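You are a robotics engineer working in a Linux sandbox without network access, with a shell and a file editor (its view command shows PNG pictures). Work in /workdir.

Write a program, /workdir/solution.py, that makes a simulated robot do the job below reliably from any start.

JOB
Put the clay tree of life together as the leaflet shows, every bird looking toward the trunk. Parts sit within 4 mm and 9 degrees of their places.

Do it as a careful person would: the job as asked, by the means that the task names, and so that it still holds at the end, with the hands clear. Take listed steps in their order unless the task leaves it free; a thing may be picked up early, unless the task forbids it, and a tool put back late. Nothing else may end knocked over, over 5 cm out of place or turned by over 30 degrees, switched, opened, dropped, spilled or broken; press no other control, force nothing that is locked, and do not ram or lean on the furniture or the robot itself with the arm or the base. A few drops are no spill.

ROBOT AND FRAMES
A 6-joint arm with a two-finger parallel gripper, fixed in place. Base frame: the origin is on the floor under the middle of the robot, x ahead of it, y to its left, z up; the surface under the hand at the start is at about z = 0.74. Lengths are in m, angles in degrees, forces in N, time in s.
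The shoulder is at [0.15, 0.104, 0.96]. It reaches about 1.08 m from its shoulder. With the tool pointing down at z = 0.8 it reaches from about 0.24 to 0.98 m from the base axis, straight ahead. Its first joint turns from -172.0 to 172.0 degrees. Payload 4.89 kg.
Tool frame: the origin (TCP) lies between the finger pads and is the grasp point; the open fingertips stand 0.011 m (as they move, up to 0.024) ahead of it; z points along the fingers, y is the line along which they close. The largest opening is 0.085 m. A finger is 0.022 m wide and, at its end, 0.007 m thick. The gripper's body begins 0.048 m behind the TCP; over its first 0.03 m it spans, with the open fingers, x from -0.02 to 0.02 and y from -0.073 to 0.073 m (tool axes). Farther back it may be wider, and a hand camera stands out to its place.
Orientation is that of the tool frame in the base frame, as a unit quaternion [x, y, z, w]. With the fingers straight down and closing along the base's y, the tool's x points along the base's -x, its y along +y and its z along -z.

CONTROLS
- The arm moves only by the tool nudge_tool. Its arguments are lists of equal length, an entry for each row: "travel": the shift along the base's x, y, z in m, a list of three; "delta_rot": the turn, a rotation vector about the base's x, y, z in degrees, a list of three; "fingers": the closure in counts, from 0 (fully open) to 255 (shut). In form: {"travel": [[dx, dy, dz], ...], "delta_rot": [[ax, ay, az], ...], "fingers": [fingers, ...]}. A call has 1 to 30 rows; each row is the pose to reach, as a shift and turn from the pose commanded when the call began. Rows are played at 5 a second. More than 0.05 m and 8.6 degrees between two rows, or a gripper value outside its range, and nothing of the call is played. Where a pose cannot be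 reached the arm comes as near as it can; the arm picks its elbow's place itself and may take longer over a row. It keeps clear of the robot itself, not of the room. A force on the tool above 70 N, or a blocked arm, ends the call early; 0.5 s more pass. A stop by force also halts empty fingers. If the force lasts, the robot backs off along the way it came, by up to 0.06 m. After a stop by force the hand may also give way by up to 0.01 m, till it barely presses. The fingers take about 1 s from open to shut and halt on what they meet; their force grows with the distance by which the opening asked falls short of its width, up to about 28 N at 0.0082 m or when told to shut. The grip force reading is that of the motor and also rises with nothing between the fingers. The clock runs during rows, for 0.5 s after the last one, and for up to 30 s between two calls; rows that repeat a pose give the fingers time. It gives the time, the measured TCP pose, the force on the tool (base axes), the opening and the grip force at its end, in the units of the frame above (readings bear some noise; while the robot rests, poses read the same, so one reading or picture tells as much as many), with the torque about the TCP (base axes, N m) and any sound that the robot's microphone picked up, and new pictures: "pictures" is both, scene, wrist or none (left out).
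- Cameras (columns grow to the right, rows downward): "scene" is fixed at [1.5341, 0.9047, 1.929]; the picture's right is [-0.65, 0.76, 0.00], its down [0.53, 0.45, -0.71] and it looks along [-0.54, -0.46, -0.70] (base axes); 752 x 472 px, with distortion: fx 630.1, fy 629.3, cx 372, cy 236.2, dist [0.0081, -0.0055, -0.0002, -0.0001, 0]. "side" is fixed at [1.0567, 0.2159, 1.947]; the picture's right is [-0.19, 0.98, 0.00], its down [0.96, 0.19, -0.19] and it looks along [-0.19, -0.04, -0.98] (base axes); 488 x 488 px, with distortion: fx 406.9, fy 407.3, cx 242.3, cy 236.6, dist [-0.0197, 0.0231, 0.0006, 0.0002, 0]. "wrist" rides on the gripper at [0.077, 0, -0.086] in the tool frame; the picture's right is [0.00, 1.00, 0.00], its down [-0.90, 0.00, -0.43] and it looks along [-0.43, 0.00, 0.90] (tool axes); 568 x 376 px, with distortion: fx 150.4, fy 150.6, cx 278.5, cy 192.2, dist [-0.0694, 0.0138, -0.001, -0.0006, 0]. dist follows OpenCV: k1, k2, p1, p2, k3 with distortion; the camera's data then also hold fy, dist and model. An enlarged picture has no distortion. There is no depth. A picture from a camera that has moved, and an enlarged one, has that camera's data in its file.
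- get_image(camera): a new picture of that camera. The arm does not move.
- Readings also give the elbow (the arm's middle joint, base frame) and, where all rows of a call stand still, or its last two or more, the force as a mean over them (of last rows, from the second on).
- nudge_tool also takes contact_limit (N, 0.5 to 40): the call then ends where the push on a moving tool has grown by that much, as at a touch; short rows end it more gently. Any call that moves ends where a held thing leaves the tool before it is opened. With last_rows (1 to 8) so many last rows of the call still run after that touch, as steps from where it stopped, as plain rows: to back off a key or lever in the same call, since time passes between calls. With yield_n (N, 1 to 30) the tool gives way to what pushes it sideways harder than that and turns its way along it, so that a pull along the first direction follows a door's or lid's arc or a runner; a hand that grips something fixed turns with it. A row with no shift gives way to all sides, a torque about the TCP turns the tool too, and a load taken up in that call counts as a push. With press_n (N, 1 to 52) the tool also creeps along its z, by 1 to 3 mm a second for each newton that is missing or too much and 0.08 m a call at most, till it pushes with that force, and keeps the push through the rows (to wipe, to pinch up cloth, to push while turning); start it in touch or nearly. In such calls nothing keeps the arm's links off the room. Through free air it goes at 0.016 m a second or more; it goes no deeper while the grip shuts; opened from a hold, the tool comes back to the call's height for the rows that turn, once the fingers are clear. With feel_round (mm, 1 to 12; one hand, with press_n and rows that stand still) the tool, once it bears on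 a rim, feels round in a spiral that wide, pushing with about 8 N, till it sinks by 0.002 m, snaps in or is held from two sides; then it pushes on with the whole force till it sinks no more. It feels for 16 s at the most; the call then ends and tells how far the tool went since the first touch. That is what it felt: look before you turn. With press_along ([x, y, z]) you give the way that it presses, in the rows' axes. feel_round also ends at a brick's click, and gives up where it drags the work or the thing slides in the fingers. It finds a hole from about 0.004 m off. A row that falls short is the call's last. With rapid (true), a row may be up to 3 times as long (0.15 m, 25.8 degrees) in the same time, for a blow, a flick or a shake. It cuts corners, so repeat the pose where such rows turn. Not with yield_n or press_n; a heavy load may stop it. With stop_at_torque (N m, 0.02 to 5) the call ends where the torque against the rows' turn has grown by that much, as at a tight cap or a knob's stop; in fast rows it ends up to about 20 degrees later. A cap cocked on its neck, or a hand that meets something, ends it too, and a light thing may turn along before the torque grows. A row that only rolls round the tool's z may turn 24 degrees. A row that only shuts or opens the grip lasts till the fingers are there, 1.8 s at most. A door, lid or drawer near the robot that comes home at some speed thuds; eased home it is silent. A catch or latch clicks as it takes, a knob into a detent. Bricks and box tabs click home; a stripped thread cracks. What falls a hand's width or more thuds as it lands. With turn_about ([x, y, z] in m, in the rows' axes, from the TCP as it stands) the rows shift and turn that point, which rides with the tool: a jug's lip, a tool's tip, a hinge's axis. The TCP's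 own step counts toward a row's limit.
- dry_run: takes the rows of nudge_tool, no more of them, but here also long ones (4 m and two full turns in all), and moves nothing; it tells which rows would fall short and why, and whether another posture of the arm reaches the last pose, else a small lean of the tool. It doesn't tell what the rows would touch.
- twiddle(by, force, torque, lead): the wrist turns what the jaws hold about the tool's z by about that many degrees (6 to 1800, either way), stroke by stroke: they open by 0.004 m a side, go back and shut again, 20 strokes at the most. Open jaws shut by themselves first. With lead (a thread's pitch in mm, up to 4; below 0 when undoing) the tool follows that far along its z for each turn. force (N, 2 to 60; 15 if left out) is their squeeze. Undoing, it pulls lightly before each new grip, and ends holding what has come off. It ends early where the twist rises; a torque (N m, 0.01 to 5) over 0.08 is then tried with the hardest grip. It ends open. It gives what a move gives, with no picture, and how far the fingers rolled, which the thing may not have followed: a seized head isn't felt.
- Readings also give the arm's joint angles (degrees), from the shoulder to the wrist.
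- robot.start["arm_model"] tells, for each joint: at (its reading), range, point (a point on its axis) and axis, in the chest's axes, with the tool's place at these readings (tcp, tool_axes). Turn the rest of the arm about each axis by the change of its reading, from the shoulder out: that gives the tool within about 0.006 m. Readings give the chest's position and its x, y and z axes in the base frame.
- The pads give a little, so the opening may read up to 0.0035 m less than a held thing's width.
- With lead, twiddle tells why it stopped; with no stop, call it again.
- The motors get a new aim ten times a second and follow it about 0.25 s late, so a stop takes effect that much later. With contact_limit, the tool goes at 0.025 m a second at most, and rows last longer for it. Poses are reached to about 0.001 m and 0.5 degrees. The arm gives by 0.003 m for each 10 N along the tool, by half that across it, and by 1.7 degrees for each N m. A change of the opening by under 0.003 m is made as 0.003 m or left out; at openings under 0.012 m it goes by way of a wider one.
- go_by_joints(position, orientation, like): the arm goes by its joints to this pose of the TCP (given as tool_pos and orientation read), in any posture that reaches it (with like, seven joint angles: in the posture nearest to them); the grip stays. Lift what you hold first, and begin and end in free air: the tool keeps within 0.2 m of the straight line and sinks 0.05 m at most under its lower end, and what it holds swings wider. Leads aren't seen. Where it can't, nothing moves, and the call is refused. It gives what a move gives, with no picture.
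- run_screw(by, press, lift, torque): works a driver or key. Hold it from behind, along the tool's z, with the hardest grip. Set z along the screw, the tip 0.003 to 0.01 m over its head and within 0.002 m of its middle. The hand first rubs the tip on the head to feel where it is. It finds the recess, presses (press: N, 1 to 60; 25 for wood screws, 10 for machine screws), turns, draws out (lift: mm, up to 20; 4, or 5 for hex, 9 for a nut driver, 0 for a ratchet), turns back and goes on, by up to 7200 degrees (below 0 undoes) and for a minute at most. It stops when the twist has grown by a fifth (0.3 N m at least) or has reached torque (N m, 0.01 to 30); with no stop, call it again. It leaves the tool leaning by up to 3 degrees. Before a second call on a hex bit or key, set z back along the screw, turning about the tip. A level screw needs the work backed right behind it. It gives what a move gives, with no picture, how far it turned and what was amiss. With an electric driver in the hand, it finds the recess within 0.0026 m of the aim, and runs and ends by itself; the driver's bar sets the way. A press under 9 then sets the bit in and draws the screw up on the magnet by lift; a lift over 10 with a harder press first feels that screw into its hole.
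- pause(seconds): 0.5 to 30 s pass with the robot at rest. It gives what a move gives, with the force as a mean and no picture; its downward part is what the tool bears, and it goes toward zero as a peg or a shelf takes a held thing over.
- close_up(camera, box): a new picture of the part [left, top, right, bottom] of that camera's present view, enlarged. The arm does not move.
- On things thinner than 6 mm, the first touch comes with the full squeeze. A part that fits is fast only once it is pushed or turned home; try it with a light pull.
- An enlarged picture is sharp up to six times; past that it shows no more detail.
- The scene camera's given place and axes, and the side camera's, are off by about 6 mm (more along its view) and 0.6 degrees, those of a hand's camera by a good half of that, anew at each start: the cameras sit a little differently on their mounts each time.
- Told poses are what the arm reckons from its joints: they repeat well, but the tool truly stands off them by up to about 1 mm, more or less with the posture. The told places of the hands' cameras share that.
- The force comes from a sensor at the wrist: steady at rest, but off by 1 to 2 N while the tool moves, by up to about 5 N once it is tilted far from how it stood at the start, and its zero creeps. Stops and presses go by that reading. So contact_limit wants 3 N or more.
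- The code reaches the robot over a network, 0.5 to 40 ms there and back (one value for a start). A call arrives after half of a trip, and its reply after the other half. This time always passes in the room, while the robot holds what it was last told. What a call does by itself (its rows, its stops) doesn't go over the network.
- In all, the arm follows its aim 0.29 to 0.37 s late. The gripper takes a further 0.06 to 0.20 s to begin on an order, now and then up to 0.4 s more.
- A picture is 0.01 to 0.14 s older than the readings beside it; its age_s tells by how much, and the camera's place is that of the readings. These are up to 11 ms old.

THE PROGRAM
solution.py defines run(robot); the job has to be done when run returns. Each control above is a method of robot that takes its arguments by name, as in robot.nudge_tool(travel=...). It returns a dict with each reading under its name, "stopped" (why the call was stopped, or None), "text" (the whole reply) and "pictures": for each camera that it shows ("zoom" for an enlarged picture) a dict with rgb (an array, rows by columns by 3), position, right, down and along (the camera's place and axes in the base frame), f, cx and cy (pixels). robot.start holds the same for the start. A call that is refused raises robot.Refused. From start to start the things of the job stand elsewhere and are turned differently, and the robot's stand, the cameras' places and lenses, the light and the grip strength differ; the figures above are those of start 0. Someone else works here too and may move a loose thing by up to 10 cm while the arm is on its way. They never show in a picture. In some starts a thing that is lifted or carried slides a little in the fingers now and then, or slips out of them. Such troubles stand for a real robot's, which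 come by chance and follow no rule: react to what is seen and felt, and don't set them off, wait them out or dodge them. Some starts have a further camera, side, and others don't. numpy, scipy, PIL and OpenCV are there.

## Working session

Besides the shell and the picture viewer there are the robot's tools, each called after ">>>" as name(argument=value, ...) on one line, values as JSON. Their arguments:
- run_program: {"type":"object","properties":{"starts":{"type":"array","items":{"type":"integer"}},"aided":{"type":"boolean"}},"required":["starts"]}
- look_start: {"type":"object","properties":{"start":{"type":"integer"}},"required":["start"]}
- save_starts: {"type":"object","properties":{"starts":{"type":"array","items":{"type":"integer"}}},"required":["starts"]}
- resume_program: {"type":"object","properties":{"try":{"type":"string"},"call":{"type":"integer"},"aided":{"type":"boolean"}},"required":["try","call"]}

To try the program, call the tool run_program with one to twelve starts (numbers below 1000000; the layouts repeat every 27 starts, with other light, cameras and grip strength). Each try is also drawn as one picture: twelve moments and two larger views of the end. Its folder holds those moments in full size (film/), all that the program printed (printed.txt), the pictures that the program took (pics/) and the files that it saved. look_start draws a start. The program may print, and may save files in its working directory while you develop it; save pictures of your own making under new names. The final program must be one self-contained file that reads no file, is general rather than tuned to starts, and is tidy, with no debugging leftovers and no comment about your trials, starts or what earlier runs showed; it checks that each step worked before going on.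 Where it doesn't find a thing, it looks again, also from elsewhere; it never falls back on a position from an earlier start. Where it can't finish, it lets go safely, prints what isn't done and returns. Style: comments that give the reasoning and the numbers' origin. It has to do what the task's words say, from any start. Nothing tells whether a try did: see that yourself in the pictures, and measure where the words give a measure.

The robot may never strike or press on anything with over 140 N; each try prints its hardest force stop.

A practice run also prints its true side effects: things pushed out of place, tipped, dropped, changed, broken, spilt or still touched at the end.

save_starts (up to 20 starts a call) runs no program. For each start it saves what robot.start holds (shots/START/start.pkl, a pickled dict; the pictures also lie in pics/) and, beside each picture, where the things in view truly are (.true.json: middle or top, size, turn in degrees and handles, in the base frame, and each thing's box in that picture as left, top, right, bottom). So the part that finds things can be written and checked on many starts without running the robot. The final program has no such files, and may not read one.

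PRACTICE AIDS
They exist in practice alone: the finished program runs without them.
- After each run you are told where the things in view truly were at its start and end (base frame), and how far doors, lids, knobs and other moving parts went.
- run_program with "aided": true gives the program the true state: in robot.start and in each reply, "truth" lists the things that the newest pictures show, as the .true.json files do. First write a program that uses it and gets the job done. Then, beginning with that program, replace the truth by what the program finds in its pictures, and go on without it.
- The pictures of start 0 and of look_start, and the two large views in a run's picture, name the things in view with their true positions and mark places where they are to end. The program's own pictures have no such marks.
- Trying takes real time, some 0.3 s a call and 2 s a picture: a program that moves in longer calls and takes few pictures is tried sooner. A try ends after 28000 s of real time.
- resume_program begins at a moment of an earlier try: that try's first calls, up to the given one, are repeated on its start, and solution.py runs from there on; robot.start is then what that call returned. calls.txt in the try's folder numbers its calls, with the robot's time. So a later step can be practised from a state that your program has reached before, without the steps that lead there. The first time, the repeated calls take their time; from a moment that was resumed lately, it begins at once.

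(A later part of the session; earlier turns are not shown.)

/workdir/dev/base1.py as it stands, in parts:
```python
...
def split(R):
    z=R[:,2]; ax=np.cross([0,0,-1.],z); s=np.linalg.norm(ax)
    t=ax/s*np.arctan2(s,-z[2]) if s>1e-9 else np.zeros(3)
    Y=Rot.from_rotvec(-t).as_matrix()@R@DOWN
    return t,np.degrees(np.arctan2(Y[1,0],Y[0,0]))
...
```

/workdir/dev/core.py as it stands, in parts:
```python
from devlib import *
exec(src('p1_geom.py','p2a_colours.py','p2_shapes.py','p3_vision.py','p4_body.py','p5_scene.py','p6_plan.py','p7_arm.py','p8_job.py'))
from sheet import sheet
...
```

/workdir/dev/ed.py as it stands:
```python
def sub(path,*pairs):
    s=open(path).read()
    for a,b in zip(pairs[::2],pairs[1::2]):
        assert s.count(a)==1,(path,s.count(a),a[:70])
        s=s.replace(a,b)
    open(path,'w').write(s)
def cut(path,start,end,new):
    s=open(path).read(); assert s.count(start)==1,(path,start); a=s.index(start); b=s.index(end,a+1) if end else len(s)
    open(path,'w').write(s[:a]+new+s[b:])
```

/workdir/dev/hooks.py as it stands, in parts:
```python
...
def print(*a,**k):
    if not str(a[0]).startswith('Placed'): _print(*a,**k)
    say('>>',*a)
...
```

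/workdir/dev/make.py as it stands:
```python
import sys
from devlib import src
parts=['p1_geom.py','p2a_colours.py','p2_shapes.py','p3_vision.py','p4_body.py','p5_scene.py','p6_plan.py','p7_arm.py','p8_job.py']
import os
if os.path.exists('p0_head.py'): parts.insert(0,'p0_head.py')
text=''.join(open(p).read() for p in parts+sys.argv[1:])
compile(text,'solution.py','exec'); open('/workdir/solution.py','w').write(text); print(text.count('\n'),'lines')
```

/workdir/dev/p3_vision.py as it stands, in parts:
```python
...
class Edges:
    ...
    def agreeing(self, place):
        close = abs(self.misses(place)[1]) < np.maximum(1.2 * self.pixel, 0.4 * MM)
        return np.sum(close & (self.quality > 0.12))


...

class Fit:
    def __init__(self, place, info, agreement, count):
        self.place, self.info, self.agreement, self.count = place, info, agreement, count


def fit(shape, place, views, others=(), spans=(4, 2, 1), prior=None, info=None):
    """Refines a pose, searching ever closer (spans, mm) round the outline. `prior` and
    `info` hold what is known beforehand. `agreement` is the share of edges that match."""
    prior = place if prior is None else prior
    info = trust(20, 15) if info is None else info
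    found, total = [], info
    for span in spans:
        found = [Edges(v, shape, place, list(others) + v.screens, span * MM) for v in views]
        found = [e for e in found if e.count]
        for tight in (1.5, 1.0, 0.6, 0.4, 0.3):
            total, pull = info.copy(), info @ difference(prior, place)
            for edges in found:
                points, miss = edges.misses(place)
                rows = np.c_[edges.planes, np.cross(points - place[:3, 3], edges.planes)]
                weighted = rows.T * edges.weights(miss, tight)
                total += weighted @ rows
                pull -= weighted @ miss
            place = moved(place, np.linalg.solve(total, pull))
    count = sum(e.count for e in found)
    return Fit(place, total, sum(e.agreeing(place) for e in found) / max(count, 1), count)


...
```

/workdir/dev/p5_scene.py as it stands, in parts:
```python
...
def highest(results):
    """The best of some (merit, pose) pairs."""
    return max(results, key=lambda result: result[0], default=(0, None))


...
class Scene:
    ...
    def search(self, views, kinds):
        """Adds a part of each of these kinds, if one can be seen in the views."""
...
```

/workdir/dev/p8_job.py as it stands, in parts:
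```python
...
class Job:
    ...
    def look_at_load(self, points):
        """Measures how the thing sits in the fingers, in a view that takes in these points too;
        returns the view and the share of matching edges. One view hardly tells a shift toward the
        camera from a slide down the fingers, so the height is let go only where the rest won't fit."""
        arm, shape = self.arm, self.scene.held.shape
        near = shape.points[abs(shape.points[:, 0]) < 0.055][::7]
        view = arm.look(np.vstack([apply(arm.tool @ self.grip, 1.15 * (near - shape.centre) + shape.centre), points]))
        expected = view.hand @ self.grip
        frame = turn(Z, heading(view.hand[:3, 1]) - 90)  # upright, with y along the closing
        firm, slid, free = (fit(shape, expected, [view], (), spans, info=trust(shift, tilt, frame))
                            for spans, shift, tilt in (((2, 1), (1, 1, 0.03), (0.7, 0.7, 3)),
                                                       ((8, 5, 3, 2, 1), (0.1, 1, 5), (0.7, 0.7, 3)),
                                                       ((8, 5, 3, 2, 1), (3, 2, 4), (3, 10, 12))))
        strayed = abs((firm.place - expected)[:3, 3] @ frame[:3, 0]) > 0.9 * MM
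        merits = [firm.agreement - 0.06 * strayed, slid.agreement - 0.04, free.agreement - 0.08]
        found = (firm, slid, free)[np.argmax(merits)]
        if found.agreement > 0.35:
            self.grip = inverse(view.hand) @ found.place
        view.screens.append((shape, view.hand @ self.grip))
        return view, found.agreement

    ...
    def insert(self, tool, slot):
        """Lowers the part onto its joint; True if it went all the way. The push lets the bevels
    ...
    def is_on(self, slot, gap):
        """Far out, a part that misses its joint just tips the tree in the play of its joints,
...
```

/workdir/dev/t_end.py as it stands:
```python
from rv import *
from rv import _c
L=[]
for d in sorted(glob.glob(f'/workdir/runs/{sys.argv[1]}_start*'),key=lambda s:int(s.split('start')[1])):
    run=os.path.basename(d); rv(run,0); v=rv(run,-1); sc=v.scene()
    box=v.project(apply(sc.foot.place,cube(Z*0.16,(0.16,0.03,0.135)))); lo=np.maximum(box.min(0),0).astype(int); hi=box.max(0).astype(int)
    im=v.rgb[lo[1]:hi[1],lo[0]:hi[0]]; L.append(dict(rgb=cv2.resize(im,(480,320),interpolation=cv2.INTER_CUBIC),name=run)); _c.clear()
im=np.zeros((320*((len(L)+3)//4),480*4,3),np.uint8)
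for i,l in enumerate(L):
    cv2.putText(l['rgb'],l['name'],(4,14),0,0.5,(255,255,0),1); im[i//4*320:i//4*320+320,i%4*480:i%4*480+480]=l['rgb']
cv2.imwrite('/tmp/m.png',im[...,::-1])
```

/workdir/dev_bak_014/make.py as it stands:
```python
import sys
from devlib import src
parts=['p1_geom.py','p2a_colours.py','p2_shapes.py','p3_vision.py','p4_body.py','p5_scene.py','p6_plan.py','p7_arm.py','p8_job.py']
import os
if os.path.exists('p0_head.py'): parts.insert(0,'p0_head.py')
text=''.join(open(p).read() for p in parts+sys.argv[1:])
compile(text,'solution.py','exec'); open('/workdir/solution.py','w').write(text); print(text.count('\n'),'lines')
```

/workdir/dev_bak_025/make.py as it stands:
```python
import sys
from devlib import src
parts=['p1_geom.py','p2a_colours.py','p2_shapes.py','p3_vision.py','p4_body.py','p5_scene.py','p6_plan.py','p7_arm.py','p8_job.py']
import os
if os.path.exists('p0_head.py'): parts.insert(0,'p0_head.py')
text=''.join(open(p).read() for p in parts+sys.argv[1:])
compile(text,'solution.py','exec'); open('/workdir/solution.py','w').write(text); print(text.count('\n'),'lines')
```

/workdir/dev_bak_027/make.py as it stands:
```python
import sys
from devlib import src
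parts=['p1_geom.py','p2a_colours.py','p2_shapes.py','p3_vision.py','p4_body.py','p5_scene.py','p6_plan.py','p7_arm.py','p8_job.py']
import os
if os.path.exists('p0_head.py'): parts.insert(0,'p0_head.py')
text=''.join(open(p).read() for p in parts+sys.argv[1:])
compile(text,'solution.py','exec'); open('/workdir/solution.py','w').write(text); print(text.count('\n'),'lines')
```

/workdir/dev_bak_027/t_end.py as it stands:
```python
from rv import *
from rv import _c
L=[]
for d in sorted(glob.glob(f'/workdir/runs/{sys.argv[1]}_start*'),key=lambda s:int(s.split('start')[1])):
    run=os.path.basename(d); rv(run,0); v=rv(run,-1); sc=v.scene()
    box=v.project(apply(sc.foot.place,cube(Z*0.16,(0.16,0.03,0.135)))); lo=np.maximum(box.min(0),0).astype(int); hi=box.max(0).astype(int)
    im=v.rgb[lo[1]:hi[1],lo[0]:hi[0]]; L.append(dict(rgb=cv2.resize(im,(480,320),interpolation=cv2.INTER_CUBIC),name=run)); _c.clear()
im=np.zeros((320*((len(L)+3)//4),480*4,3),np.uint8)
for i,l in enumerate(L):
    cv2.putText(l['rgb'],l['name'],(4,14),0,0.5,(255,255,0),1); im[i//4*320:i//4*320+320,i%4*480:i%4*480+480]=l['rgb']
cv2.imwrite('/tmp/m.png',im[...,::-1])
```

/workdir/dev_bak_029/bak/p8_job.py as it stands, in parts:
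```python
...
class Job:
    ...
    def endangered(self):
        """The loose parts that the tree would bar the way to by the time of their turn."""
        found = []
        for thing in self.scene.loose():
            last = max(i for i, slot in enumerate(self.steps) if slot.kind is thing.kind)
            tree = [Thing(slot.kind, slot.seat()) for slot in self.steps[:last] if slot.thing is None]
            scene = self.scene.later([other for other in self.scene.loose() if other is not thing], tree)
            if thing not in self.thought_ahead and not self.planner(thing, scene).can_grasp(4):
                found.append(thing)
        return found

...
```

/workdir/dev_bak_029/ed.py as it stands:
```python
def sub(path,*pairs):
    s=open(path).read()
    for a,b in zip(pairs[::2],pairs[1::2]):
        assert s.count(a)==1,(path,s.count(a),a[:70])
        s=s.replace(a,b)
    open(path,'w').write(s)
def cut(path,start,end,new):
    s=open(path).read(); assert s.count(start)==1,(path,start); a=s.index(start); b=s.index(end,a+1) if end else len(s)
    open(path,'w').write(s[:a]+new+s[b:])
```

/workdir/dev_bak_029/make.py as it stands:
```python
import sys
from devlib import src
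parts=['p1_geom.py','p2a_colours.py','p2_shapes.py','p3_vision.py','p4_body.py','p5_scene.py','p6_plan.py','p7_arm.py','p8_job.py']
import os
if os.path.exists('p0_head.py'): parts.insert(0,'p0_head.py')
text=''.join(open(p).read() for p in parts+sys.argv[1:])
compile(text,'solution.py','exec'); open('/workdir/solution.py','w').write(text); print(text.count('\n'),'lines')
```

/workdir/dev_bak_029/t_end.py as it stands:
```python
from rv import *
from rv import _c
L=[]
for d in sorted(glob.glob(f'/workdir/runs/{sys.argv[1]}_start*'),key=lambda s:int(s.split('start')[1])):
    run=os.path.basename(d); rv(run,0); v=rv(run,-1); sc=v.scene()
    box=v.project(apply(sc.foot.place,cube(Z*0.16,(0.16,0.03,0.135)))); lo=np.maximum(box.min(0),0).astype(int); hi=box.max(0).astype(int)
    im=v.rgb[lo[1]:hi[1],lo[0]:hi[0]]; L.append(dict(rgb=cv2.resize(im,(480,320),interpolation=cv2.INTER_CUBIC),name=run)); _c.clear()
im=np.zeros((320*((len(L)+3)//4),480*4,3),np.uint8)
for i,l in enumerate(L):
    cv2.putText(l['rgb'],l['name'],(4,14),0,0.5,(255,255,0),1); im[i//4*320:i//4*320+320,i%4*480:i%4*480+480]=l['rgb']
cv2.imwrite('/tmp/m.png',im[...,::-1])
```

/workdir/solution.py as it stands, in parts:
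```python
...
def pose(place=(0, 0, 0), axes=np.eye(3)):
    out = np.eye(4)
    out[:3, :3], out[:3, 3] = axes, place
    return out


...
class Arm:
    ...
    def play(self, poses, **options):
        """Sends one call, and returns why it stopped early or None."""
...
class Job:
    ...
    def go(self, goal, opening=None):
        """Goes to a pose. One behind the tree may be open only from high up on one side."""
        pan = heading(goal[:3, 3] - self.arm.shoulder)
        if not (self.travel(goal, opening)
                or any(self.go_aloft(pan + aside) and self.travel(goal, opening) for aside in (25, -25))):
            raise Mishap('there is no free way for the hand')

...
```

View /tmp/m.png

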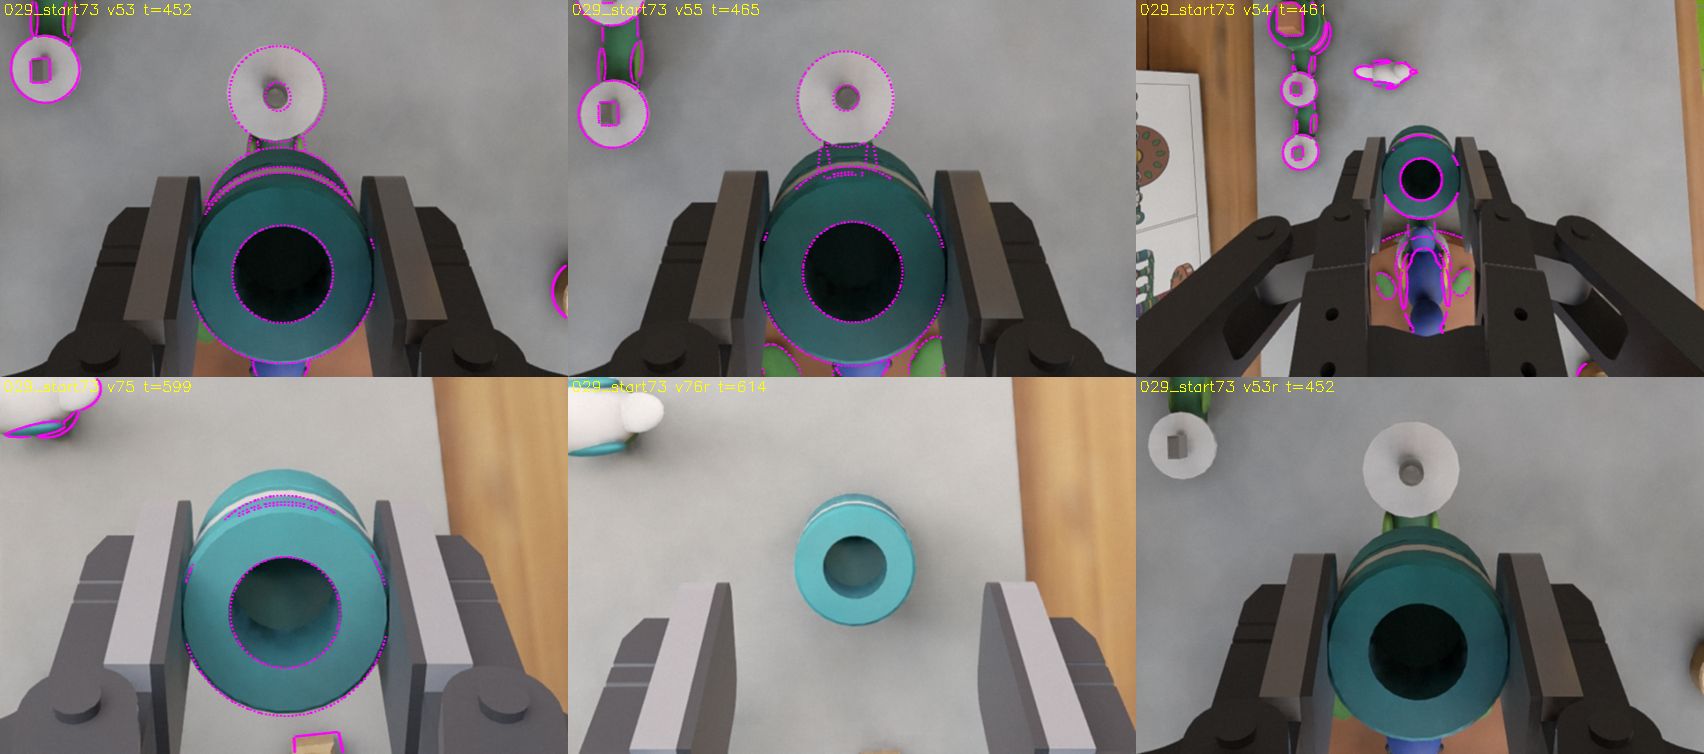

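```bash
cd /workdir/dev; cat > t_x.py <<'E'
import re,glob,numpy as np
n=0
for f in sorted(glob.glob('/workdir/runs/02[3-9]_*/log.txt')):
    L=open(f).read().splitlines(); kind=''
    for i,l in enumerate(L):
        m=re.search(r'TAKE (\w+ ?\w*) at',l)
        if m: kind=m.group(1)
        m=re.search(r'load (v\d+) (\S+) (\d\.\d+)/(\d+) (\d\.\d+)/(\d+) (\d\.\d+)/(\d+)',l)
        if not m: continue
        n+=1
        a=np.array([float(m.group(k)) for k in (3,5,7)]); c=np.array([int(m.group(k)) for k in (4,6,8)])
        pen=np.array([0,0.04,0.08])
        old=np.argmax(a-pen); new=np.argmax(a*c/max(c.max(),1)-pen)
        if old!=new or old>0:
            nxt=next((x for x in L[i+1:i+8] if 'feel' in x),'')
            print(f.split('/')[-2],kind,m.group(0)[5:],old,new,'<<<' if old!=new else '', nxt[nxt.find('to'):][:22])
print(n)
E
python t_x.py | cut -c1-170
```

```text
024_start10 sun v96 (0.2,-0.2,-4.2)(-0.0,-0.5,-0.6) 0.68/463 0.92/444 0.92/447 1 1  to (0.1,-0.5,-0.2) F(-
024_start2 candle v135 (-0.7,-0.7,0.2)(-5.5,1.7,7.1) 0.71/229 0.68/227 0.82/228 2 2  to (-0.5,-0.4,0.5) F(1
024_start28 candle v100 (-1.1,-0.3,0.2)(-1.8,6.3,-11.8) 0.76/233 0.59/274 0.82/262 0 2 <<< to (-0.3,0.0,0.7) F(0.
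024_start3 candle v91 (0.0,0.0,1.5)(1.6,-0.6,0.7) 0.80/232 0.80/227 0.77/286 0 2 <<< to (0.6,0.1,0.1) F(0.5
024_start31 white bird v37 (0.0,-0.3,2.0)(0.0,0.2,-0.4) 0.48/397 0.52/404 0.54/383 1 1  to (0.2,0.1,6.4) F(0.5
024_start31 tall trunk v83 (-0.3,-0.3,-0.0)(-0.3,0.4,0.2) 0.97/439 0.98/454 0.96/453 0 1 <<< to (0.3,0.5,0.8) F(-1.
024_start31 orange flower v95 (-2.5,-0.8,0.2)(0.1,5.9,-0.7) 0.61/434 0.66/435 0.75/435 2 2  to (0.3,0.0,5.9) F(-0.
024_start31 white bird v103 (-0.1,-0.5,4.5)(-0.2,0.9,-0.5) 0.37/437 0.78/392 0.80/385 1 1  to (-0.5,0.3,0.2) F(-0
024_start31 white bird v108 (-0.1,-0.3,5.1)(-0.2,1.0,-0.7) 0.16/450 0.53/383 0.50/378 1 1  to (-0.0,0.0,0.1) F(-1
024_start32 pink flower v19 (0.0,-0.0,3.3)(0.0,0.0,0.2) 0.77/494 0.96/477 0.96/477 1 1  to (0.1,0.2,1.2) F(-0.
024_start32 short bough v53 (0.1,-0.3,-4.2)(0.0,-0.1,0.1) 0.58/379 0.99/365 0.97/370 1 1  to (-0.2,-0.1,1.0) F(0
024_start32 orange flower v61 (0.0,-0.6,2.9)(-0.1,0.2,0.1) 0.73/485 0.85/483 0.85/476 1 1  to (-0.1,-0.2,0.8) F(0
024_start33 white bird v70 (0.0,-0.3,-0.4)(0.4,-0.2,12.6) 0.41/346 0.47/364 0.35/353 1 1  to (-0.1,0.3,5.5) F(-0
024_start35 white bird v33 (-0.2,-4.7,0.6)(-4.8,0.4,5.8) 0.21/264 0.77/261 0.92/260 2 2  to (0.1,-0.2,4.8) F(-0
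024_start35 short bough v91 (0.1,0.4,-2.8)(0.3,-0.4,0.2) 0.64/362 0.85/372 0.82/366 1 1  to (0.2,-0.4,1.4) F(-0
024_start36 short trunk v39 (-0.0,0.0,0.0)(0.0,0.0,0.0) 0.06/460 0.19/455 0.28/462 2 2  to (0.4,-0.2,5.4) F(-0
024_start36 short trunk v49 (0.1,0.3,-20.7)(0.3,-0.5,0.5) 0.07/450 0.97/463 0.17/402 1 1  to (0.4,-0.2,5.4) F(-0
024_start36 pink flower v62 (0.0,0.1,4.0)(-0.2,0.0,-0.1) 0.67/491 0.93/475 0.93/478 1 1  to (0.2,-0.0,0.6) F(0.
024_start36 blue bird v76 (-0.1,0.3,3.4)(0.0,0.4,-0.6) 0.64/414 0.93/408 0.92/402 1 1  to (0.4,-0.3,0.4) F(0.
024_start36 white bird v115 (-0.0,0.1,1.2)(0.0,-0.6,0.1) 0.58/401 0.64/392 0.64/392 1 1  to (-0.5,0.2,0.5) F(-0
025_start12 pink flower v45 (0.1,-0.7,3.1)(0.0,0.3,0.0) 0.73/478 0.91/474 0.92/474 1 1  to (0.1,0.0,0.8) F(-0.
025_start14 long bough v15 (-0.0,0.2,-2.5)(0.2,0.0,0.0) 0.81/370 0.98/372 0.98/380 1 1  to (0.2,0.0,1.1) F(-0.
025_start14 pink flower v19 (0.0,0.1,4.5)(0.1,0.2,0.0) 0.66/497 0.98/470 0.98/470 1 1  to (0.2,0.0,0.4) F(-0.
025_start14 cup v37 (-0.0,0.5,-4.0)(1.3,-0.1,1.1) 0.65/496 0.91/501 0.91/502 1 1  to (0.4,0.1,0.4) F(0.0
025_start15 candle v89 (-0.8,-0.2,1.8)(0.1,-1.0,3.0) 0.78/227 0.78/228 0.87/241 2 2  to (0.3,-0.5,0.6) F(0.
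025_start17 short bough v13 (0.1,0.0,1.4)(0.4,0.1,-0.1) 0.90/364 0.98/361 0.98/361 1 1  to (0.1,-0.3,6.3) F(0.
025_start17 sun v33 (-0.1,0.2,0.7)(-0.8,0.1,0.1) 0.92/206 0.94/215 0.95/212 0 1 <<< to (0.3,0.0,6.8) F(0.3
025_start17 candle v113 (0.0,0.8,1.5)(0.7,-1.6,0.6) 0.79/228 0.86/220 0.84/224 1 0 <<< to (-0.3,-0.1,0.5) F(0
025_start19 long bough v27 (0.0,0.3,0.9)(0.1,-0.1,0.1) 0.92/376 0.97/368 0.96/365 1 0 <<< to (0.4,-0.3,1.0) F(0.
025_start19 tall trunk v61 (0.2,-0.3,-2.3)(0.0,-0.2,1.9) 0.59/454 0.73/464 0.76/459 1 1  to (0.3,0.2,0.8) F(0.9
025_start19 sun v91 (0.1,0.3,-6.0)(-0.1,-1.0,-0.2) 0.49/473 0.99/459 1.00/464 1 1  to (0.3,0.4,-0.0) F(-0
025_start23 long bough v21 (-0.2,0.0,-0.0)(0.0,-0.0,-0.1) 0.86/355 0.89/368 0.86/365 0 1 <<< to (0.5,-0.4,1.0) F(-0
025_start23 white bird v80 (-0.4,-0.0,-0.6)(0.4,0.3,1.1) 0.46/470 0.59/466 0.59/466 1 1  to (-0.0,0.2,5.3) F(-4
025_start24 sun v81 (4.5,3.9,-0.1)(-0.7,0.5,-1.3) 0.17/320 0.26/358 0.39/335 2 2  to (0.2,-0.4,6.3) F(-0
026_start10 orange flower v65 (0.0,-0.1,4.4)(0.2,0.3,-0.2) 0.36/477 0.77/472 0.72/473 1 1  to (-0.1,-0.1,0.9) F(0
026_start10 white bird v74 (-0.0,-0.2,2.4)(0.2,0.9,-0.1) 0.38/387 0.57/385 0.58/389 1 1  to (-0.2,-0.3,0.6) F(0
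026_start27 orange flower v17 (0.2,-0.3,-0.3)(2.1,1.3,8.1) 0.35/379 0.67/425 0.67/421 1 1  to (-0.6,0.0,5.6) F(-2
026_start27 long bough v29 (0.0,-0.3,-3.6)(0.1,-0.1,0.0) 0.61/360 0.97/365 0.97/374 1 1  to (0.6,0.2,1.1) F(0.1
026_start27 blue bird v46 (-0.1,0.1,3.4)(0.2,1.0,-0.2) 0.63/416 0.92/398 0.92/396 1 1  to (0.3,-0.1,0.2) F(0.
026_start27 tall trunk v63 (-0.3,0.1,-3.1)(0.1,-0.1,-3.0) 0.62/439 0.89/449 0.88/452 1 1  to (0.4,0.0,0.4) F(-0.
026_start27 orange flower v75 (-0.7,-0.3,0.0)(-1.0,-2.0,8.3) 0.61/455 0.65/457 0.67/457 0 1 <<< to (-0.2,0.3,5.7) F(-0
026_start29 short bough v95 (-0.1,-0.5,-5.7)(0.4,0.2,0.6) 0.43/370 0.91/381 0.92/384 1 1  to (0.0,0.2,0.7) F(-0.
026_start30 candle v96 (-4.2,0.0,3.3)(0.7,3.3,5.5) 0.70/262 0.59/300 0.85/279 2 2  to (-0.2,0.4,0.4) F(-0
026_start35 sun v15 (0.1,-0.0,-3.4)(0.1,-0.3,0.1) 0.54/497 0.89/495 0.89/495 1 1  to (-0.3,-0.5,5.9) F(0
026_start35 tall trunk v77 (0.5,-0.3,-0.0)(-0.0,0.1,-0.2) 0.84/462 0.87/473 0.87/465 0 1 <<< to (0.2,-0.2,1.4) F(-0
026_start35 white bird v98 (-0.6,-2.4,0.9)(-0.4,0.4,7.2) 0.57/257 0.84/270 0.90/259 2 1 <<< to (0.3,-0.4,4.3) F(0.
026_start37 short bough v73 (-0.0,0.1,-5.0)(0.0,-0.2,0.0) 0.55/365 0.93/370 0.93/370 1 1  to (0.2,0.2,0.7) F(0.1
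026_start37 white bird v85 (-0.1,-0.1,8.4)(0.3,1.9,0.2) 0.33/418 0.76/369 0.62/388 1 1  to (-0.1,0.3,-0.3) F(0
026_start37 white bird v90 (0.0,-0.3,2.7)(0.7,0.8,-3.7) 0.41/391 0.46/395 0.43/361 1 1  to (-0.1,-0.6,-0.1) F(
026_start37 candle v104 (-0.4,-0.1,1.3)(-2.6,-0.3,0.4) 0.74/230 0.79/233 0.74/235 1 1  to (0.1,0.2,0.6) F(-0.
026_start41 tall trunk v49 (0.8,0.2,-0.0)(0.2,-0.3,0.2) 0.77/436 0.80/449 0.76/442 0 1 <<< to (0.1,-0.4,1.2) F(-0
026_start43 white bird v11 (-0.0,0.4,4.4)(-0.1,1.4,-0.1) 0.57/437 0.64/428 0.64/431 1 1  to (0.1,-0.3,6.1) F(-0
026_start43 orange flower v71 (0.0,-0.5,4.6)(-0.1,0.1,0.2) 0.73/478 0.96/465 0.96/466 1 1  to (0.2,-0.2,0.6) F(-0
027_start44 long bough v52 (0.6,-0.2,-0.6)(-0.6,-0.5,0.2) 0.79/473 0.83/476 0.84/464 0 1 <<< to (-0.2,-0.0,1.4) F(-
027_start44 blue bird v69 (-0.0,0.5,3.1)(0.0,1.2,0.2) 0.75/444 0.98/439 0.98/437 1 1  to (0.3,0.0,0.6) F(-0.
027_start45 short trunk v27 (0.1,-0.0,-2.2)(0.1,0.1,9.6) 0.59/452 0.94/460 0.94/458 1 1  to (0.1,0.2,6.0) F(0.5
027_start45 pink flower v40 (0.0,-0.1,2.1)(0.1,0.1,0.2) 0.91/494 0.96/486 0.97/487 1 0 <<< to (-0.2,-0.1,0.8) F(1
027_start45 white bird v112 (-0.1,-0.5,4.0)(0.2,1.1,-0.0) 0.52/425 0.80/391 0.79/386 1 1  to (0.1,0.4,0.3) F(0.2
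027_start46 white bird v98 (0.0,-0.1,6.6)(-0.0,1.3,0.0) 0.32/427 0.89/373 0.62/406 1 1  to (-0.2,0.3,-0.3) F(-
027_start46 white bird v103 (-3.3,0.9,6.1)(2.2,-3.1,-0.3) 0.22/400 0.31/443 0.45/439 2 2  to (-0.4,-0.4,6.6) F(-
027_start46 white bird v114 (-0.1,0.1,9.8)(0.1,2.4,0.2) 0.16/421 0.57/366 0.32/468 1 1  to (0.1,0.3,0.2) F(-0.
027_start48 pink flower v64 (0.0,0.2,1.8)(-0.5,-0.2,-0.1) 0.86/486 0.91/476 0.92/476 1 0 <<< to (0.1,0.7,0.9) F(0.9
027_start49 short trunk v23 (0.4,0.3,-0.0)(-0.3,0.2,-3.3) 0.88/462 0.92/463 0.93/461 0 1 <<< to (-0.0,-0.0,2.0) F(-
027_start49 blue bird v40 (-0.1,0.1,1.9)(0.1,0.6,-0.0) 0.85/412 0.98/416 0.98/414 1 1  to (0.0,0.5,0.2) F(0.4
027_start49 white bird v93 (-0.0,-0.1,3.1)(-0.0,0.6,0.4) 0.71/406 0.80/401 0.80/402 1 1  to (-0.1,0.3,0.6) F(-1
027_start50 pink flower v30 (1.0,0.1,2.9)(0.5,-0.7,0.2) 0.85/489 0.85/479 0.94/481 2 0 <<< to (0.3,0.1,1.2) F(0.4
028_start50 short trunk v17 (0.3,0.1,-1.3)(-0.4,0.1,1.7) 0.88/447 0.93/450 0.92/450 1 1  to (0.6,-0.1,0.9) F(-0
028_start50 white bird v82 (-2.6,-0.0,1.4)(0.1,4.1,1.9) 0.84/511 0.92/517 0.92/517 1 1  to (-0.1,0.1,6.2) F(1.
028_start51 short bough v78 (-0.1,-0.2,1.3)(0.1,-0.1,-0.1) 0.91/359 0.96/356 0.94/355 1 1  to (0.4,0.0,1.1) F(-0.
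028_start51 white bird v113 (-0.0,0.1,-0.1)(-0.1,-0.0,1.9) 0.36/355 0.40/349 0.40/345 1 0 <<< to (-0.2,-0.2,6.0) F(0
028_start55 white bird v99 (-0.0,0.2,3.5)(-0.1,0.8,0.1) 0.61/414 0.81/401 0.82/406 1 1  to (0.2,0.3,0.4) F(-0.
028_start56 long bough v22 (1.0,-0.7,0.0)(-0.0,-0.0,0.0) 0.96/344 0.92/379 0.96/350 0 1 <<< to (0.3,0.3,3.4) F(0.0
028_start56 blue bird v39 (-0.0,0.3,3.5)(-0.2,1.3,0.2) 0.68/409 0.94/391 0.95/396 1 1  to (0.0,-0.0,0.6) F(0.
028_start56 short bough v64 (-0.2,0.2,-4.7)(-0.4,-0.1,-0.2) 0.58/348 0.96/379 0.98/378 1 1  to (0.5,0.5,0.3) F(0.3
028_start56 white bird v81 (-3.3,-0.4,3.1)(0.2,2.0,0.4) 0.38/416 0.53/431 0.80/391 2 2  to (-0.3,0.4,0.2) F(0.
028_start57 candle v128 (0.4,-0.1,-0.0)(-0.1,-0.5,-1.1) 0.80/263 0.82/272 0.82/273 0 1 <<< to (0.3,0.1,6.2) F(0.5
028_start58 long bough v26 (-0.0,-0.6,-3.4)(0.1,-0.1,0.1) 0.62/376 0.96/375 0.96/371 1 1  to (0.2,0.2,0.9) F(-0.
028_start58 white bird v111 (-0.0,-0.5,7.3)(0.4,2.1,0.1) 0.13/414 0.54/373 0.39/406 1 1  to (0.2,0.3,0.4) F(0.4
028_start58 sun v116 (1.1,-0.2,-5.8)(-0.1,-0.6,0.3) 0.39/471 0.85/446 0.94/453 2 2  to (0.4,-0.3,0.3) F(-0
028_start61 short trunk v33 (-0.1,-0.2,-2.3)(-0.3,-0.1,-1.9) 0.75/463 0.94/461 0.94/444 1 1  to (0.1,0.1,0.7) F(0.2
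028_start61 long bough v48 (-0.0,-0.2,-5.0)(-0.4,0.0,-0.0) 0.55/379 0.92/382 0.90/381 1 1  to (0.4,-0.1,0.7) F(-0
028_start61 pink flower v60 (-0.0,0.0,3.1)(-0.0,0.0,-0.0) 0.72/489 0.86/478 0.84/479 1 1  to (0.3,-0.2,0.5) F(-0
029_start138 orange flower v62 (-0.0,0.1,7.1)(0.1,0.0,0.2) 0.23/489 0.59/455 0.60/455 1 1  to (0.2,0.1,0.8) F(-0.
029_start68 long bough v16 (-0.0,-0.2,-5.3)(-0.1,-0.2,-0.2) 0.55/359 0.97/376 0.98/375 1 1  to (0.3,-0.2,0.9) F(0.
029_start68 white bird v66 (-0.1,-0.1,3.9)(0.0,0.8,0.1) 0.51/415 0.80/397 0.81/399 1 1  to (-0.2,0.2,-0.0) F(-
029_start69 orange flower v68 (-0.0,-0.3,3.4)(0.2,0.0,0.2) 0.77/482 0.94/475 0.95/476 1 1  to (0.0,0.4,0.4) F(-0.
029_start71 white bird v100 (-0.1,-0.3,3.1)(-0.1,1.0,0.0) 0.67/439 0.78/434 0.78/434 1 1  to (0.1,0.2,0.3) F(0.9
029_start72 long bough v22 (0.6,-0.4,0.0)(0.3,-0.3,0.2) 0.95/353 0.97/363 0.98/356 0 1 <<< to (0.0,0.5,0.5) F(-0.
029_start72 white bird v72 (-0.0,0.1,1.3)(0.1,0.2,0.1) 0.74/420 0.80/426 0.80/425 1 1  to (-0.2,0.3,0.0) F(0.
029_start73 cup v55 (0.0,-0.1,-0.0)(-0.1,-0.0,0.7) 0.91/363 0.79/409 0.82/491 0 2 <<< to (0.0,0.1,0.0) F(-1.
029_start73 cup v65 (0.0,-0.0,-0.0)(-0.0,0.0,0.1) 0.93/368 0.83/403 0.85/489 0 2 <<< to (-0.2,0.3,0.1) F(-1
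029_start73 cup v67 (0.2,-0.2,0.0)(-0.3,-0.4,-0.3) 0.93/367 0.82/408 0.86/492 0 2 <<< to (0.1,-0.1,0.7) F(-1
029_start73 cup v75 (4.3,2.1,4.5)(3.4,-6.9,-1.1) 0.65/437 0.68/410 0.90/500 2 2  to (-0.1,0.1,5.9) F(-0
029_start73 sun v112 (-2.6,-1.2,-0.0)(-0.1,0.2,-1.7) 0.51/286 0.35/386 0.44/407 0 2 <<< to (0.3,-0.7,6.1) F(1.
029_start77 white bird v72 (-0.0,0.1,1.3)(-0.4,-0.1,0.1) 0.72/412 0.77/417 0.78/418 1 1  to (-0.3,-0.3,-0.2) F(
029_start77 white bird v77 (-0.5,-0.0,-0.6)(0.1,0.6,0.2) 0.52/468 0.62/474 0.62/466 1 1  to (0.1,0.3,6.6) F(2.2
029_start77 white bird v81 (0.0,0.3,3.9)(-0.2,0.8,-0.1) 0.49/405 0.56/395 0.56/392 1 1  to (0.1,-0.2,0.3) F(0.
1264
```

```bash
cd /workdir/dev; export OMP_NUM_THREADS=1 OPENBLAS_NUM_THREADS=1
cat > /tmp/e.py <<'E'
import sys; sys.path.insert(0,'/workdir/dev')
from ed import *
sub('p8_job.py','''        merits = [firm.agreement - 0.06 * strayed, slid.agreement - 0.04, free.agreement - 0.08]
        found = (firm, slid, free)[np.argmax(merits)]
''','''        # The more a fit was free to change, the more it has to gain; and not just by hiding edges.
        _, found = highest((found.agreement - handicap, found)
                           for found, handicap in ((firm, 0.06 * strayed), (slid, 0.04), (free, 0.08))
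                           if found.matches >= 0.95 * firm.matches)
''')
sub('p3_vision.py','''class Fit:
    def __init__(self, place, info, agreement, count):
        self.place, self.info, self.agreement, self.count = place, info, agreement, count
''','''class Fit:
    """A pose, and how many of the `count` edges that it should show were found in place."""

    def __init__(self, place, matches, count):
        self.place, self.matches, self.count, self.agreement = place, matches, count, matches / max(count, 1)
''','''    count = sum(e.count for e in found)
    return Fit(place, total, sum(e.agreeing(place) for e in found) / max(count, 1), count)
''','''    return Fit(place, sum(e.agreeing(place) for e in found), sum(e.count for e in found))
''','''    found, total = [], info
''','''    found = []
''')
E
python /tmp/e.py; grep -n "\.info\b" p*.py hooks*.py; grep -n "prior" p*.py; grep -n "best of some" -A2 p5_scene.py
cd /workdir/runs; for s in 029_*; do echo $s $(grep -c TAKE $s/log.txt) $(grep -c "is_on.*False" $s/log.txt) $(grep -c TRUE_UP $s/log.txt) $(grep cpu $s/log.txt) $(grep AUDIT $s/log.txt | tail -1 | grep -c BAD); done; grep -h "AUDIT" 029_*/log.txt | tail -4 | cut -c1-700
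```

```text
p3_vision.py:227:def fit(shape, place, views, others=(), spans=(4, 2, 1), prior=None, info=None):
p3_vision.py:228:    """Refines a pose, searching ever closer (spans, mm) round the outline. `prior` and
p3_vision.py:230:    prior = place if prior is None else prior
p3_vision.py:237:            total, pull = info.copy(), info @ difference(prior, place)
p3_vision.py:250:    The mount is told to about 4 mm (more along the view) and 0.4 degrees: that is the prior."""
p5_scene.py:178:            prior = self.rested(kind.shape, upright(place) if standing else place)
p5_scene.py:179:            start = pose(prior[:3, 3], place[:3, :3]) if standing else place
p5_scene.py:180:            found = fit(kind.shape, start, views, others, (span,), prior, info)
38:    """The best of some (merit, pose) pairs."""
39-    return max(results, key=lambda result: result[0], default=(0, None))
40-
029_start138 18 0 0 [ 809] cpu 100.250844763 0
029_start68 17 0 0 [ 742] cpu 62.378883953 0
029_start69 18 0 0 [ 774] cpu 66.209248246 0
029_start70 19 0 0 [ 801] cpu 71.227687767 0
029_start71 25 0 0 [1129] cpu 122.389380179 0
029_start72 18 0 0 [ 829] cpu 67.290349989 0
029_start73 21 8 0 [1074] cpu 102.662999292 0
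029_start74 20 0 0 [ 874] cpu 92.121807539 0
029_start75 21 0 0 [ 890] cpu 67.588228179 0
029_start76 20 0 0 [ 866] cpu 67.6079365 0
029_start77 19 0 0 [ 837] cpu 70.559456519 0
029_start78 21 0 0 [ 911] cpu 80.002046676 0
[ 148] AUDIT v22 []  []
[ 416] AUDIT v57 [] pink flow 0.99/480 0.2mm 0.1d; pink flow 0.99/488 0.3mm 0.3d; blue bird 0.89/430 0.7mm 0.7d; blue bird 0.88/443 0.2mm 0.7d ['twist -0.0']
[ 513] AUDIT v69 [] pink flow 0.99/481 0.3mm 0.3d; pink flow 0.99/479 0.1mm 0.2d; blue bird 0.89/430 0.3mm 0.1d; blue bird 0.88/435 0.3mm 0.1d; cup 0.97/757 0.3mm 0.1d; cup 0.97/753 0.2mm 0.2d ['twist 0.1']
[ 911] AUDIT v115 [] pink flow 0.99/320 1.0mm 0.3d; pink flow 0.99/320 0.7mm 0.2d; blue bird 0.83/284 1.2mm 0.2d; blue bird 0.82/283 0.7mm 0.5d; orange fl 0.96/437 0.4mm 0.0d; orange fl 0.96/432 0.2mm 0.1d; white bir 0.80/383 0.7mm 0.2d; white bir 0.86/388 0.2mm 0.4d; sun 0.95/769 0.4mm 0.1d; candle 0.97/240 1.0mm 0.0d; candle 1.00/241 0.5mm 0.4d ['twist -0.0', 'twist 0.1']
```

```bash
cd /workdir/dev; export OMP_NUM_THREADS=1 OPENBLAS_NUM_THREADS=1; python t_end.py 029
```

```text
(no output)
```

View /tmp/m.png

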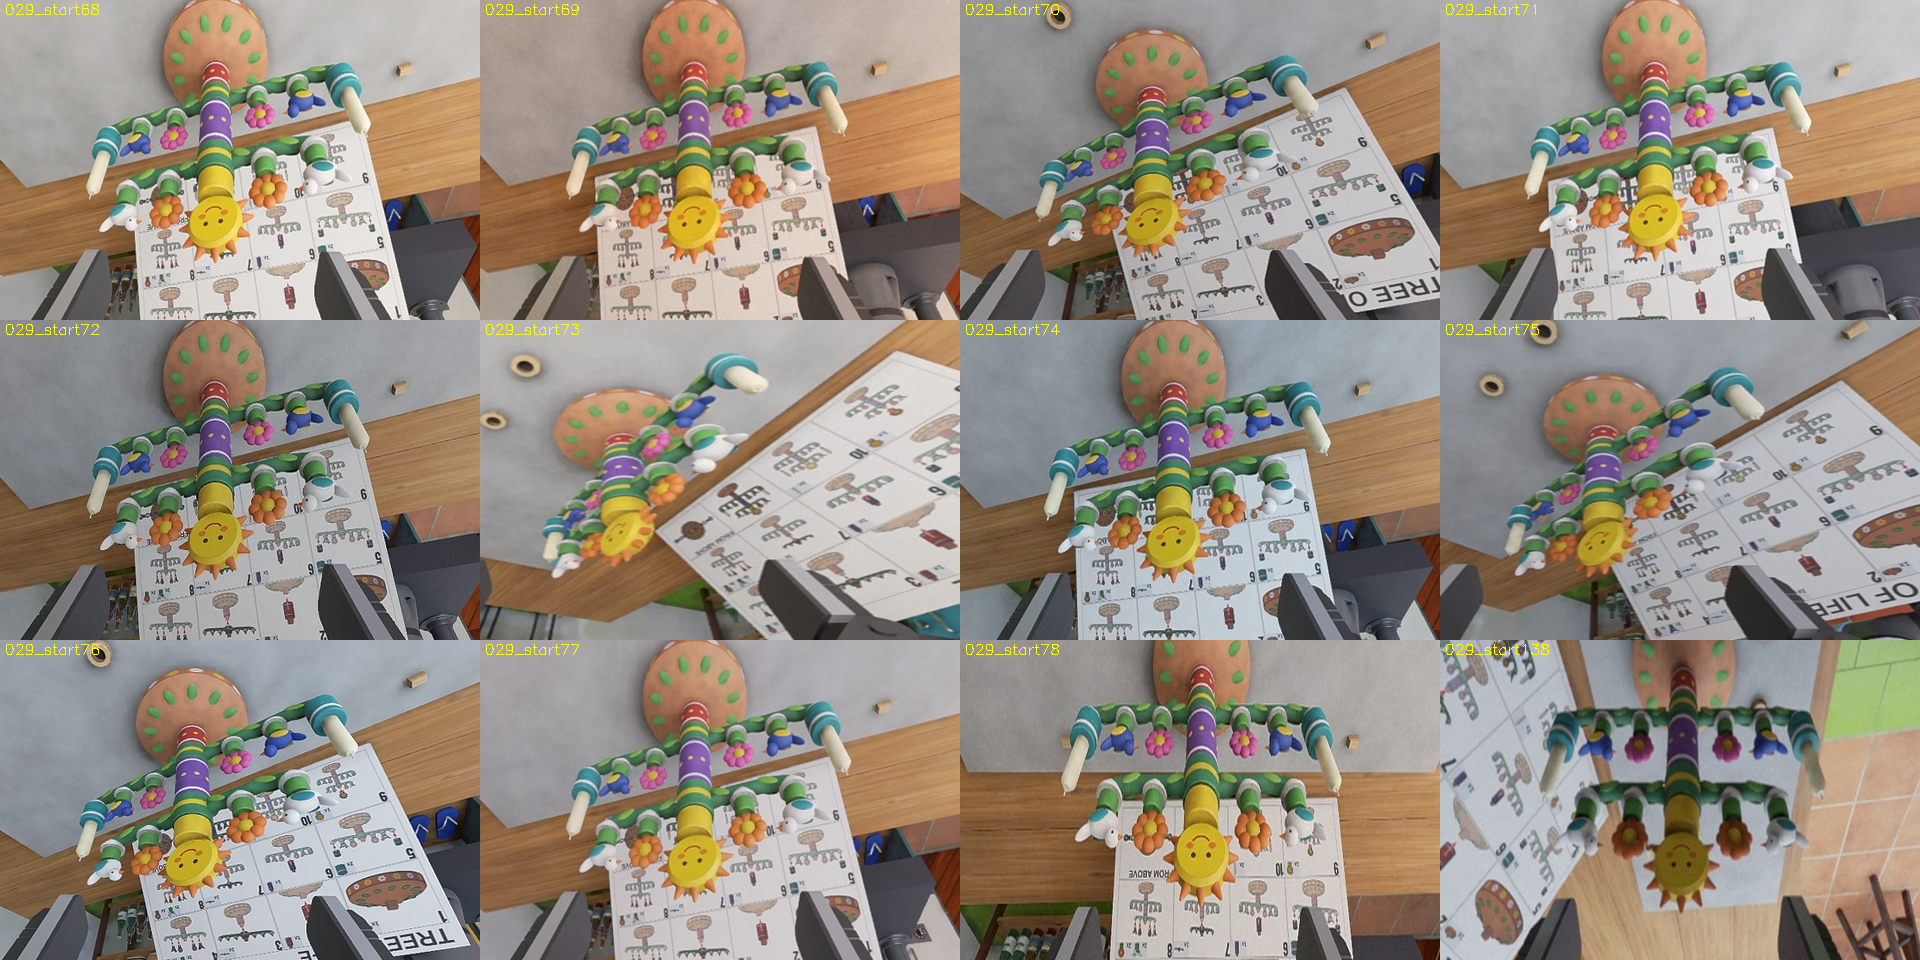

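```bash
cd /workdir/dev; cat > p0_head.py <<'E'
"""Builds the clay tree of life as its leaflet shows.

The leaflet's order: on the foot go the short trunk and the long bough, and on that, from the
trunk outward, two pink flowers, two blue birds and two cups; then the tall trunk and the short
bough with two orange flowers and two white birds; then the sun, and last the candles.

Every part is modelled by a few solids. Its colours tell where it is, and a fit of the model's
outline to enlarged pictures of the hand's camera tells its pose. That camera's mount is
measured on the foot first, as the joints leave only about a millimetre of play. A part is
measured before it is taken, again in the fingers together with its seat, and once more after
it is let go. One that lies, or stands where no good grasp is free, is first stood up elsewhere
on the board. After any mishap the robot looks over the table and the tree anew, and goes on
from what it sees.
"""

E
python make.py; python - <<'E'
import ast,re,collections
src=open('/workdir/solution.py').read(); tree=ast.parse(src)
names=collections.Counter(re.findall(r'[A-Za-z_]\w*',re.sub(r'#.*|"""[\s\S]*?"""','',src)))
for n in ast.walk(tree):
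    if isinstance(n,(ast.FunctionDef,ast.ClassDef)) and names[n.name]<2: print('unused def',n.name)
    if isinstance(n,ast.FunctionDef):
        loads={x.id for x in ast.walk(n) if isinstance(x,ast.Name) and isinstance(x.ctx,ast.Load)}
        stores={x.id for x in ast.walk(n) if isinstance(x,ast.Name) and isinstance(x.ctx,ast.Store)}|{a.arg for a in n.args.args}
        u=stores-loads-{'_','self'}
        if u: print('unused local',n.name,u)
attr_load={x.attr for x in ast.walk(tree) if isinstance(x,ast.Attribute) and isinstance(x.ctx,ast.Load)}
print({x.attr for x in ast.walk(tree) if isinstance(x,ast.Attribute) and isinstance(x.ctx,ast.Store)}-attr_load)
for n in tree.body:
    if isinstance(n,ast.Assign):
        for x in ast.walk(n.targets[0]):
            if isinstance(x,ast.Name) and names[x.id]<2: print('unused const',x.id)
print([ (i+1,len(l)) for i,l in enumerate(src.splitlines()) if len(l)>120])
E
python -m pyflakes /workdir/solution.py 2>&1 | head; grep -n -i -E "trial|start [0-9]|earlier|debug|todo|runs? " /workdir/solution.py
```

```text
2301 lines
unused def run
{'force'}
unused const PAD_LENGTH
[(1261, 121), (1464, 123), (2188, 124)]
python3.13: No module named pyflakes
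```

```bash
cd /workdir/dev; export OMP_NUM_THREADS=1 OPENBLAS_NUM_THREADS=1
grep -n "0\.35" p*.py; sed -n '1261p;1464p;2188p' /workdir/solution.py; cat ed.py; grep -n "force" hooks*.py | cut -c1-160
```

```text
p2a_colours.py:10:    'blue': (229, 10, 0.35, 1, 0.15, 2), 'pink': (329, 12, 0.35, 1, 0.25, 2),
p2a_colours.py:11:    'orange': (23, 5, 0.58, 1, 0.35, 2), 'yellow': (44, 8, 0.55, 1, 0.3, 2),
p2a_colours.py:15:    'clay': (21, 5, 0.33, 0.68, 0.35, 2), 'wax': (52, 20, 0.085, 0.36, 0.45, 2),
p5_scene.py:290:        return seen > 0.5 and merit < (0.35 if thing.slot else 0.45)
p5_scene.py:316:        seen, pale = view.inside(pixels, 2) & (value > 0.35), np.clip((0.24 - warmth) / 0.06, -1, 1)
p8_job.py:240:                if found.count > 60 and found.agreement < 0.35:
p8_job.py:266:        if found.agreement > 0.35:
p8_job.py:332:        self.relocate(slot, best.place if best.agreement > 0.35 else start)
p8_job.py:404:            if agreement < 0.35:
p8_job.py:406:            if self.refit(slot.parent, [view]) < 0.35:
p8_job.py:424:        if self.refit(slot, [self.look_at(thing)]) < 0.35 or not slot.admits(thing.place):
p8_job.py:439:            return fit(foot.shape, foot.place, [view], (), (2, 1), info=trust(1, 1)).agreement > 0.35
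p8_job.py:483:                if self.refit(slot, [self.look_at(thing)]) < 0.35:
                   and self.clearance(path[i], opening, held) > max(need[i], 0) for i in checks[np.argsort(checks % 7)]):
        points = apply(self.scene.board, np.insert(pixel_grid((-0.38, -0.12), (0.39, 0.13), 0.02).reshape(-1, 2), 2, 0, 1))
                if cost > 1.5 and cost > self.planner(thing, scene.later(rest)).grasp_cost(5) + 0.8 and self.shift([thing]):
def sub(path,*pairs):
    s=open(path).read()
    for a,b in zip(pairs[::2],pairs[1::2]):
        assert s.count(a)==1,(path,s.count(a),a[:70])
        s=s.replace(a,b)
    open(path,'w').write(s)
def cut(path,start,end,new):
    s=open(path).read(); assert s.count(start)==1,(path,start); a=s.index(start); b=s.index(end,a+1) if end else len(s)
    open(path,'w').write(s[:a]+new+s[b:])
hooks.py:23:    LOG['views'].append(dict(rgb=cv2.imencode('.png',v.rgb)[1],f=v.f,centre=v.centre,told=v.told,camera=v.camera,hand=v.hand,grey=v.grey.copy(),widt
hooks.py:30:    if r or step<0.002: say(f'   feel from {_f((a-goal)[:3,3])} to {_f((self.tool-goal)[:3,3])} F{_f(self.force,1)}',(r or '')[:60])
hooks.py:36:    if o==0: say(f'   shut {self.width*1000:.1f} F{_f(self.force,1)}')
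```

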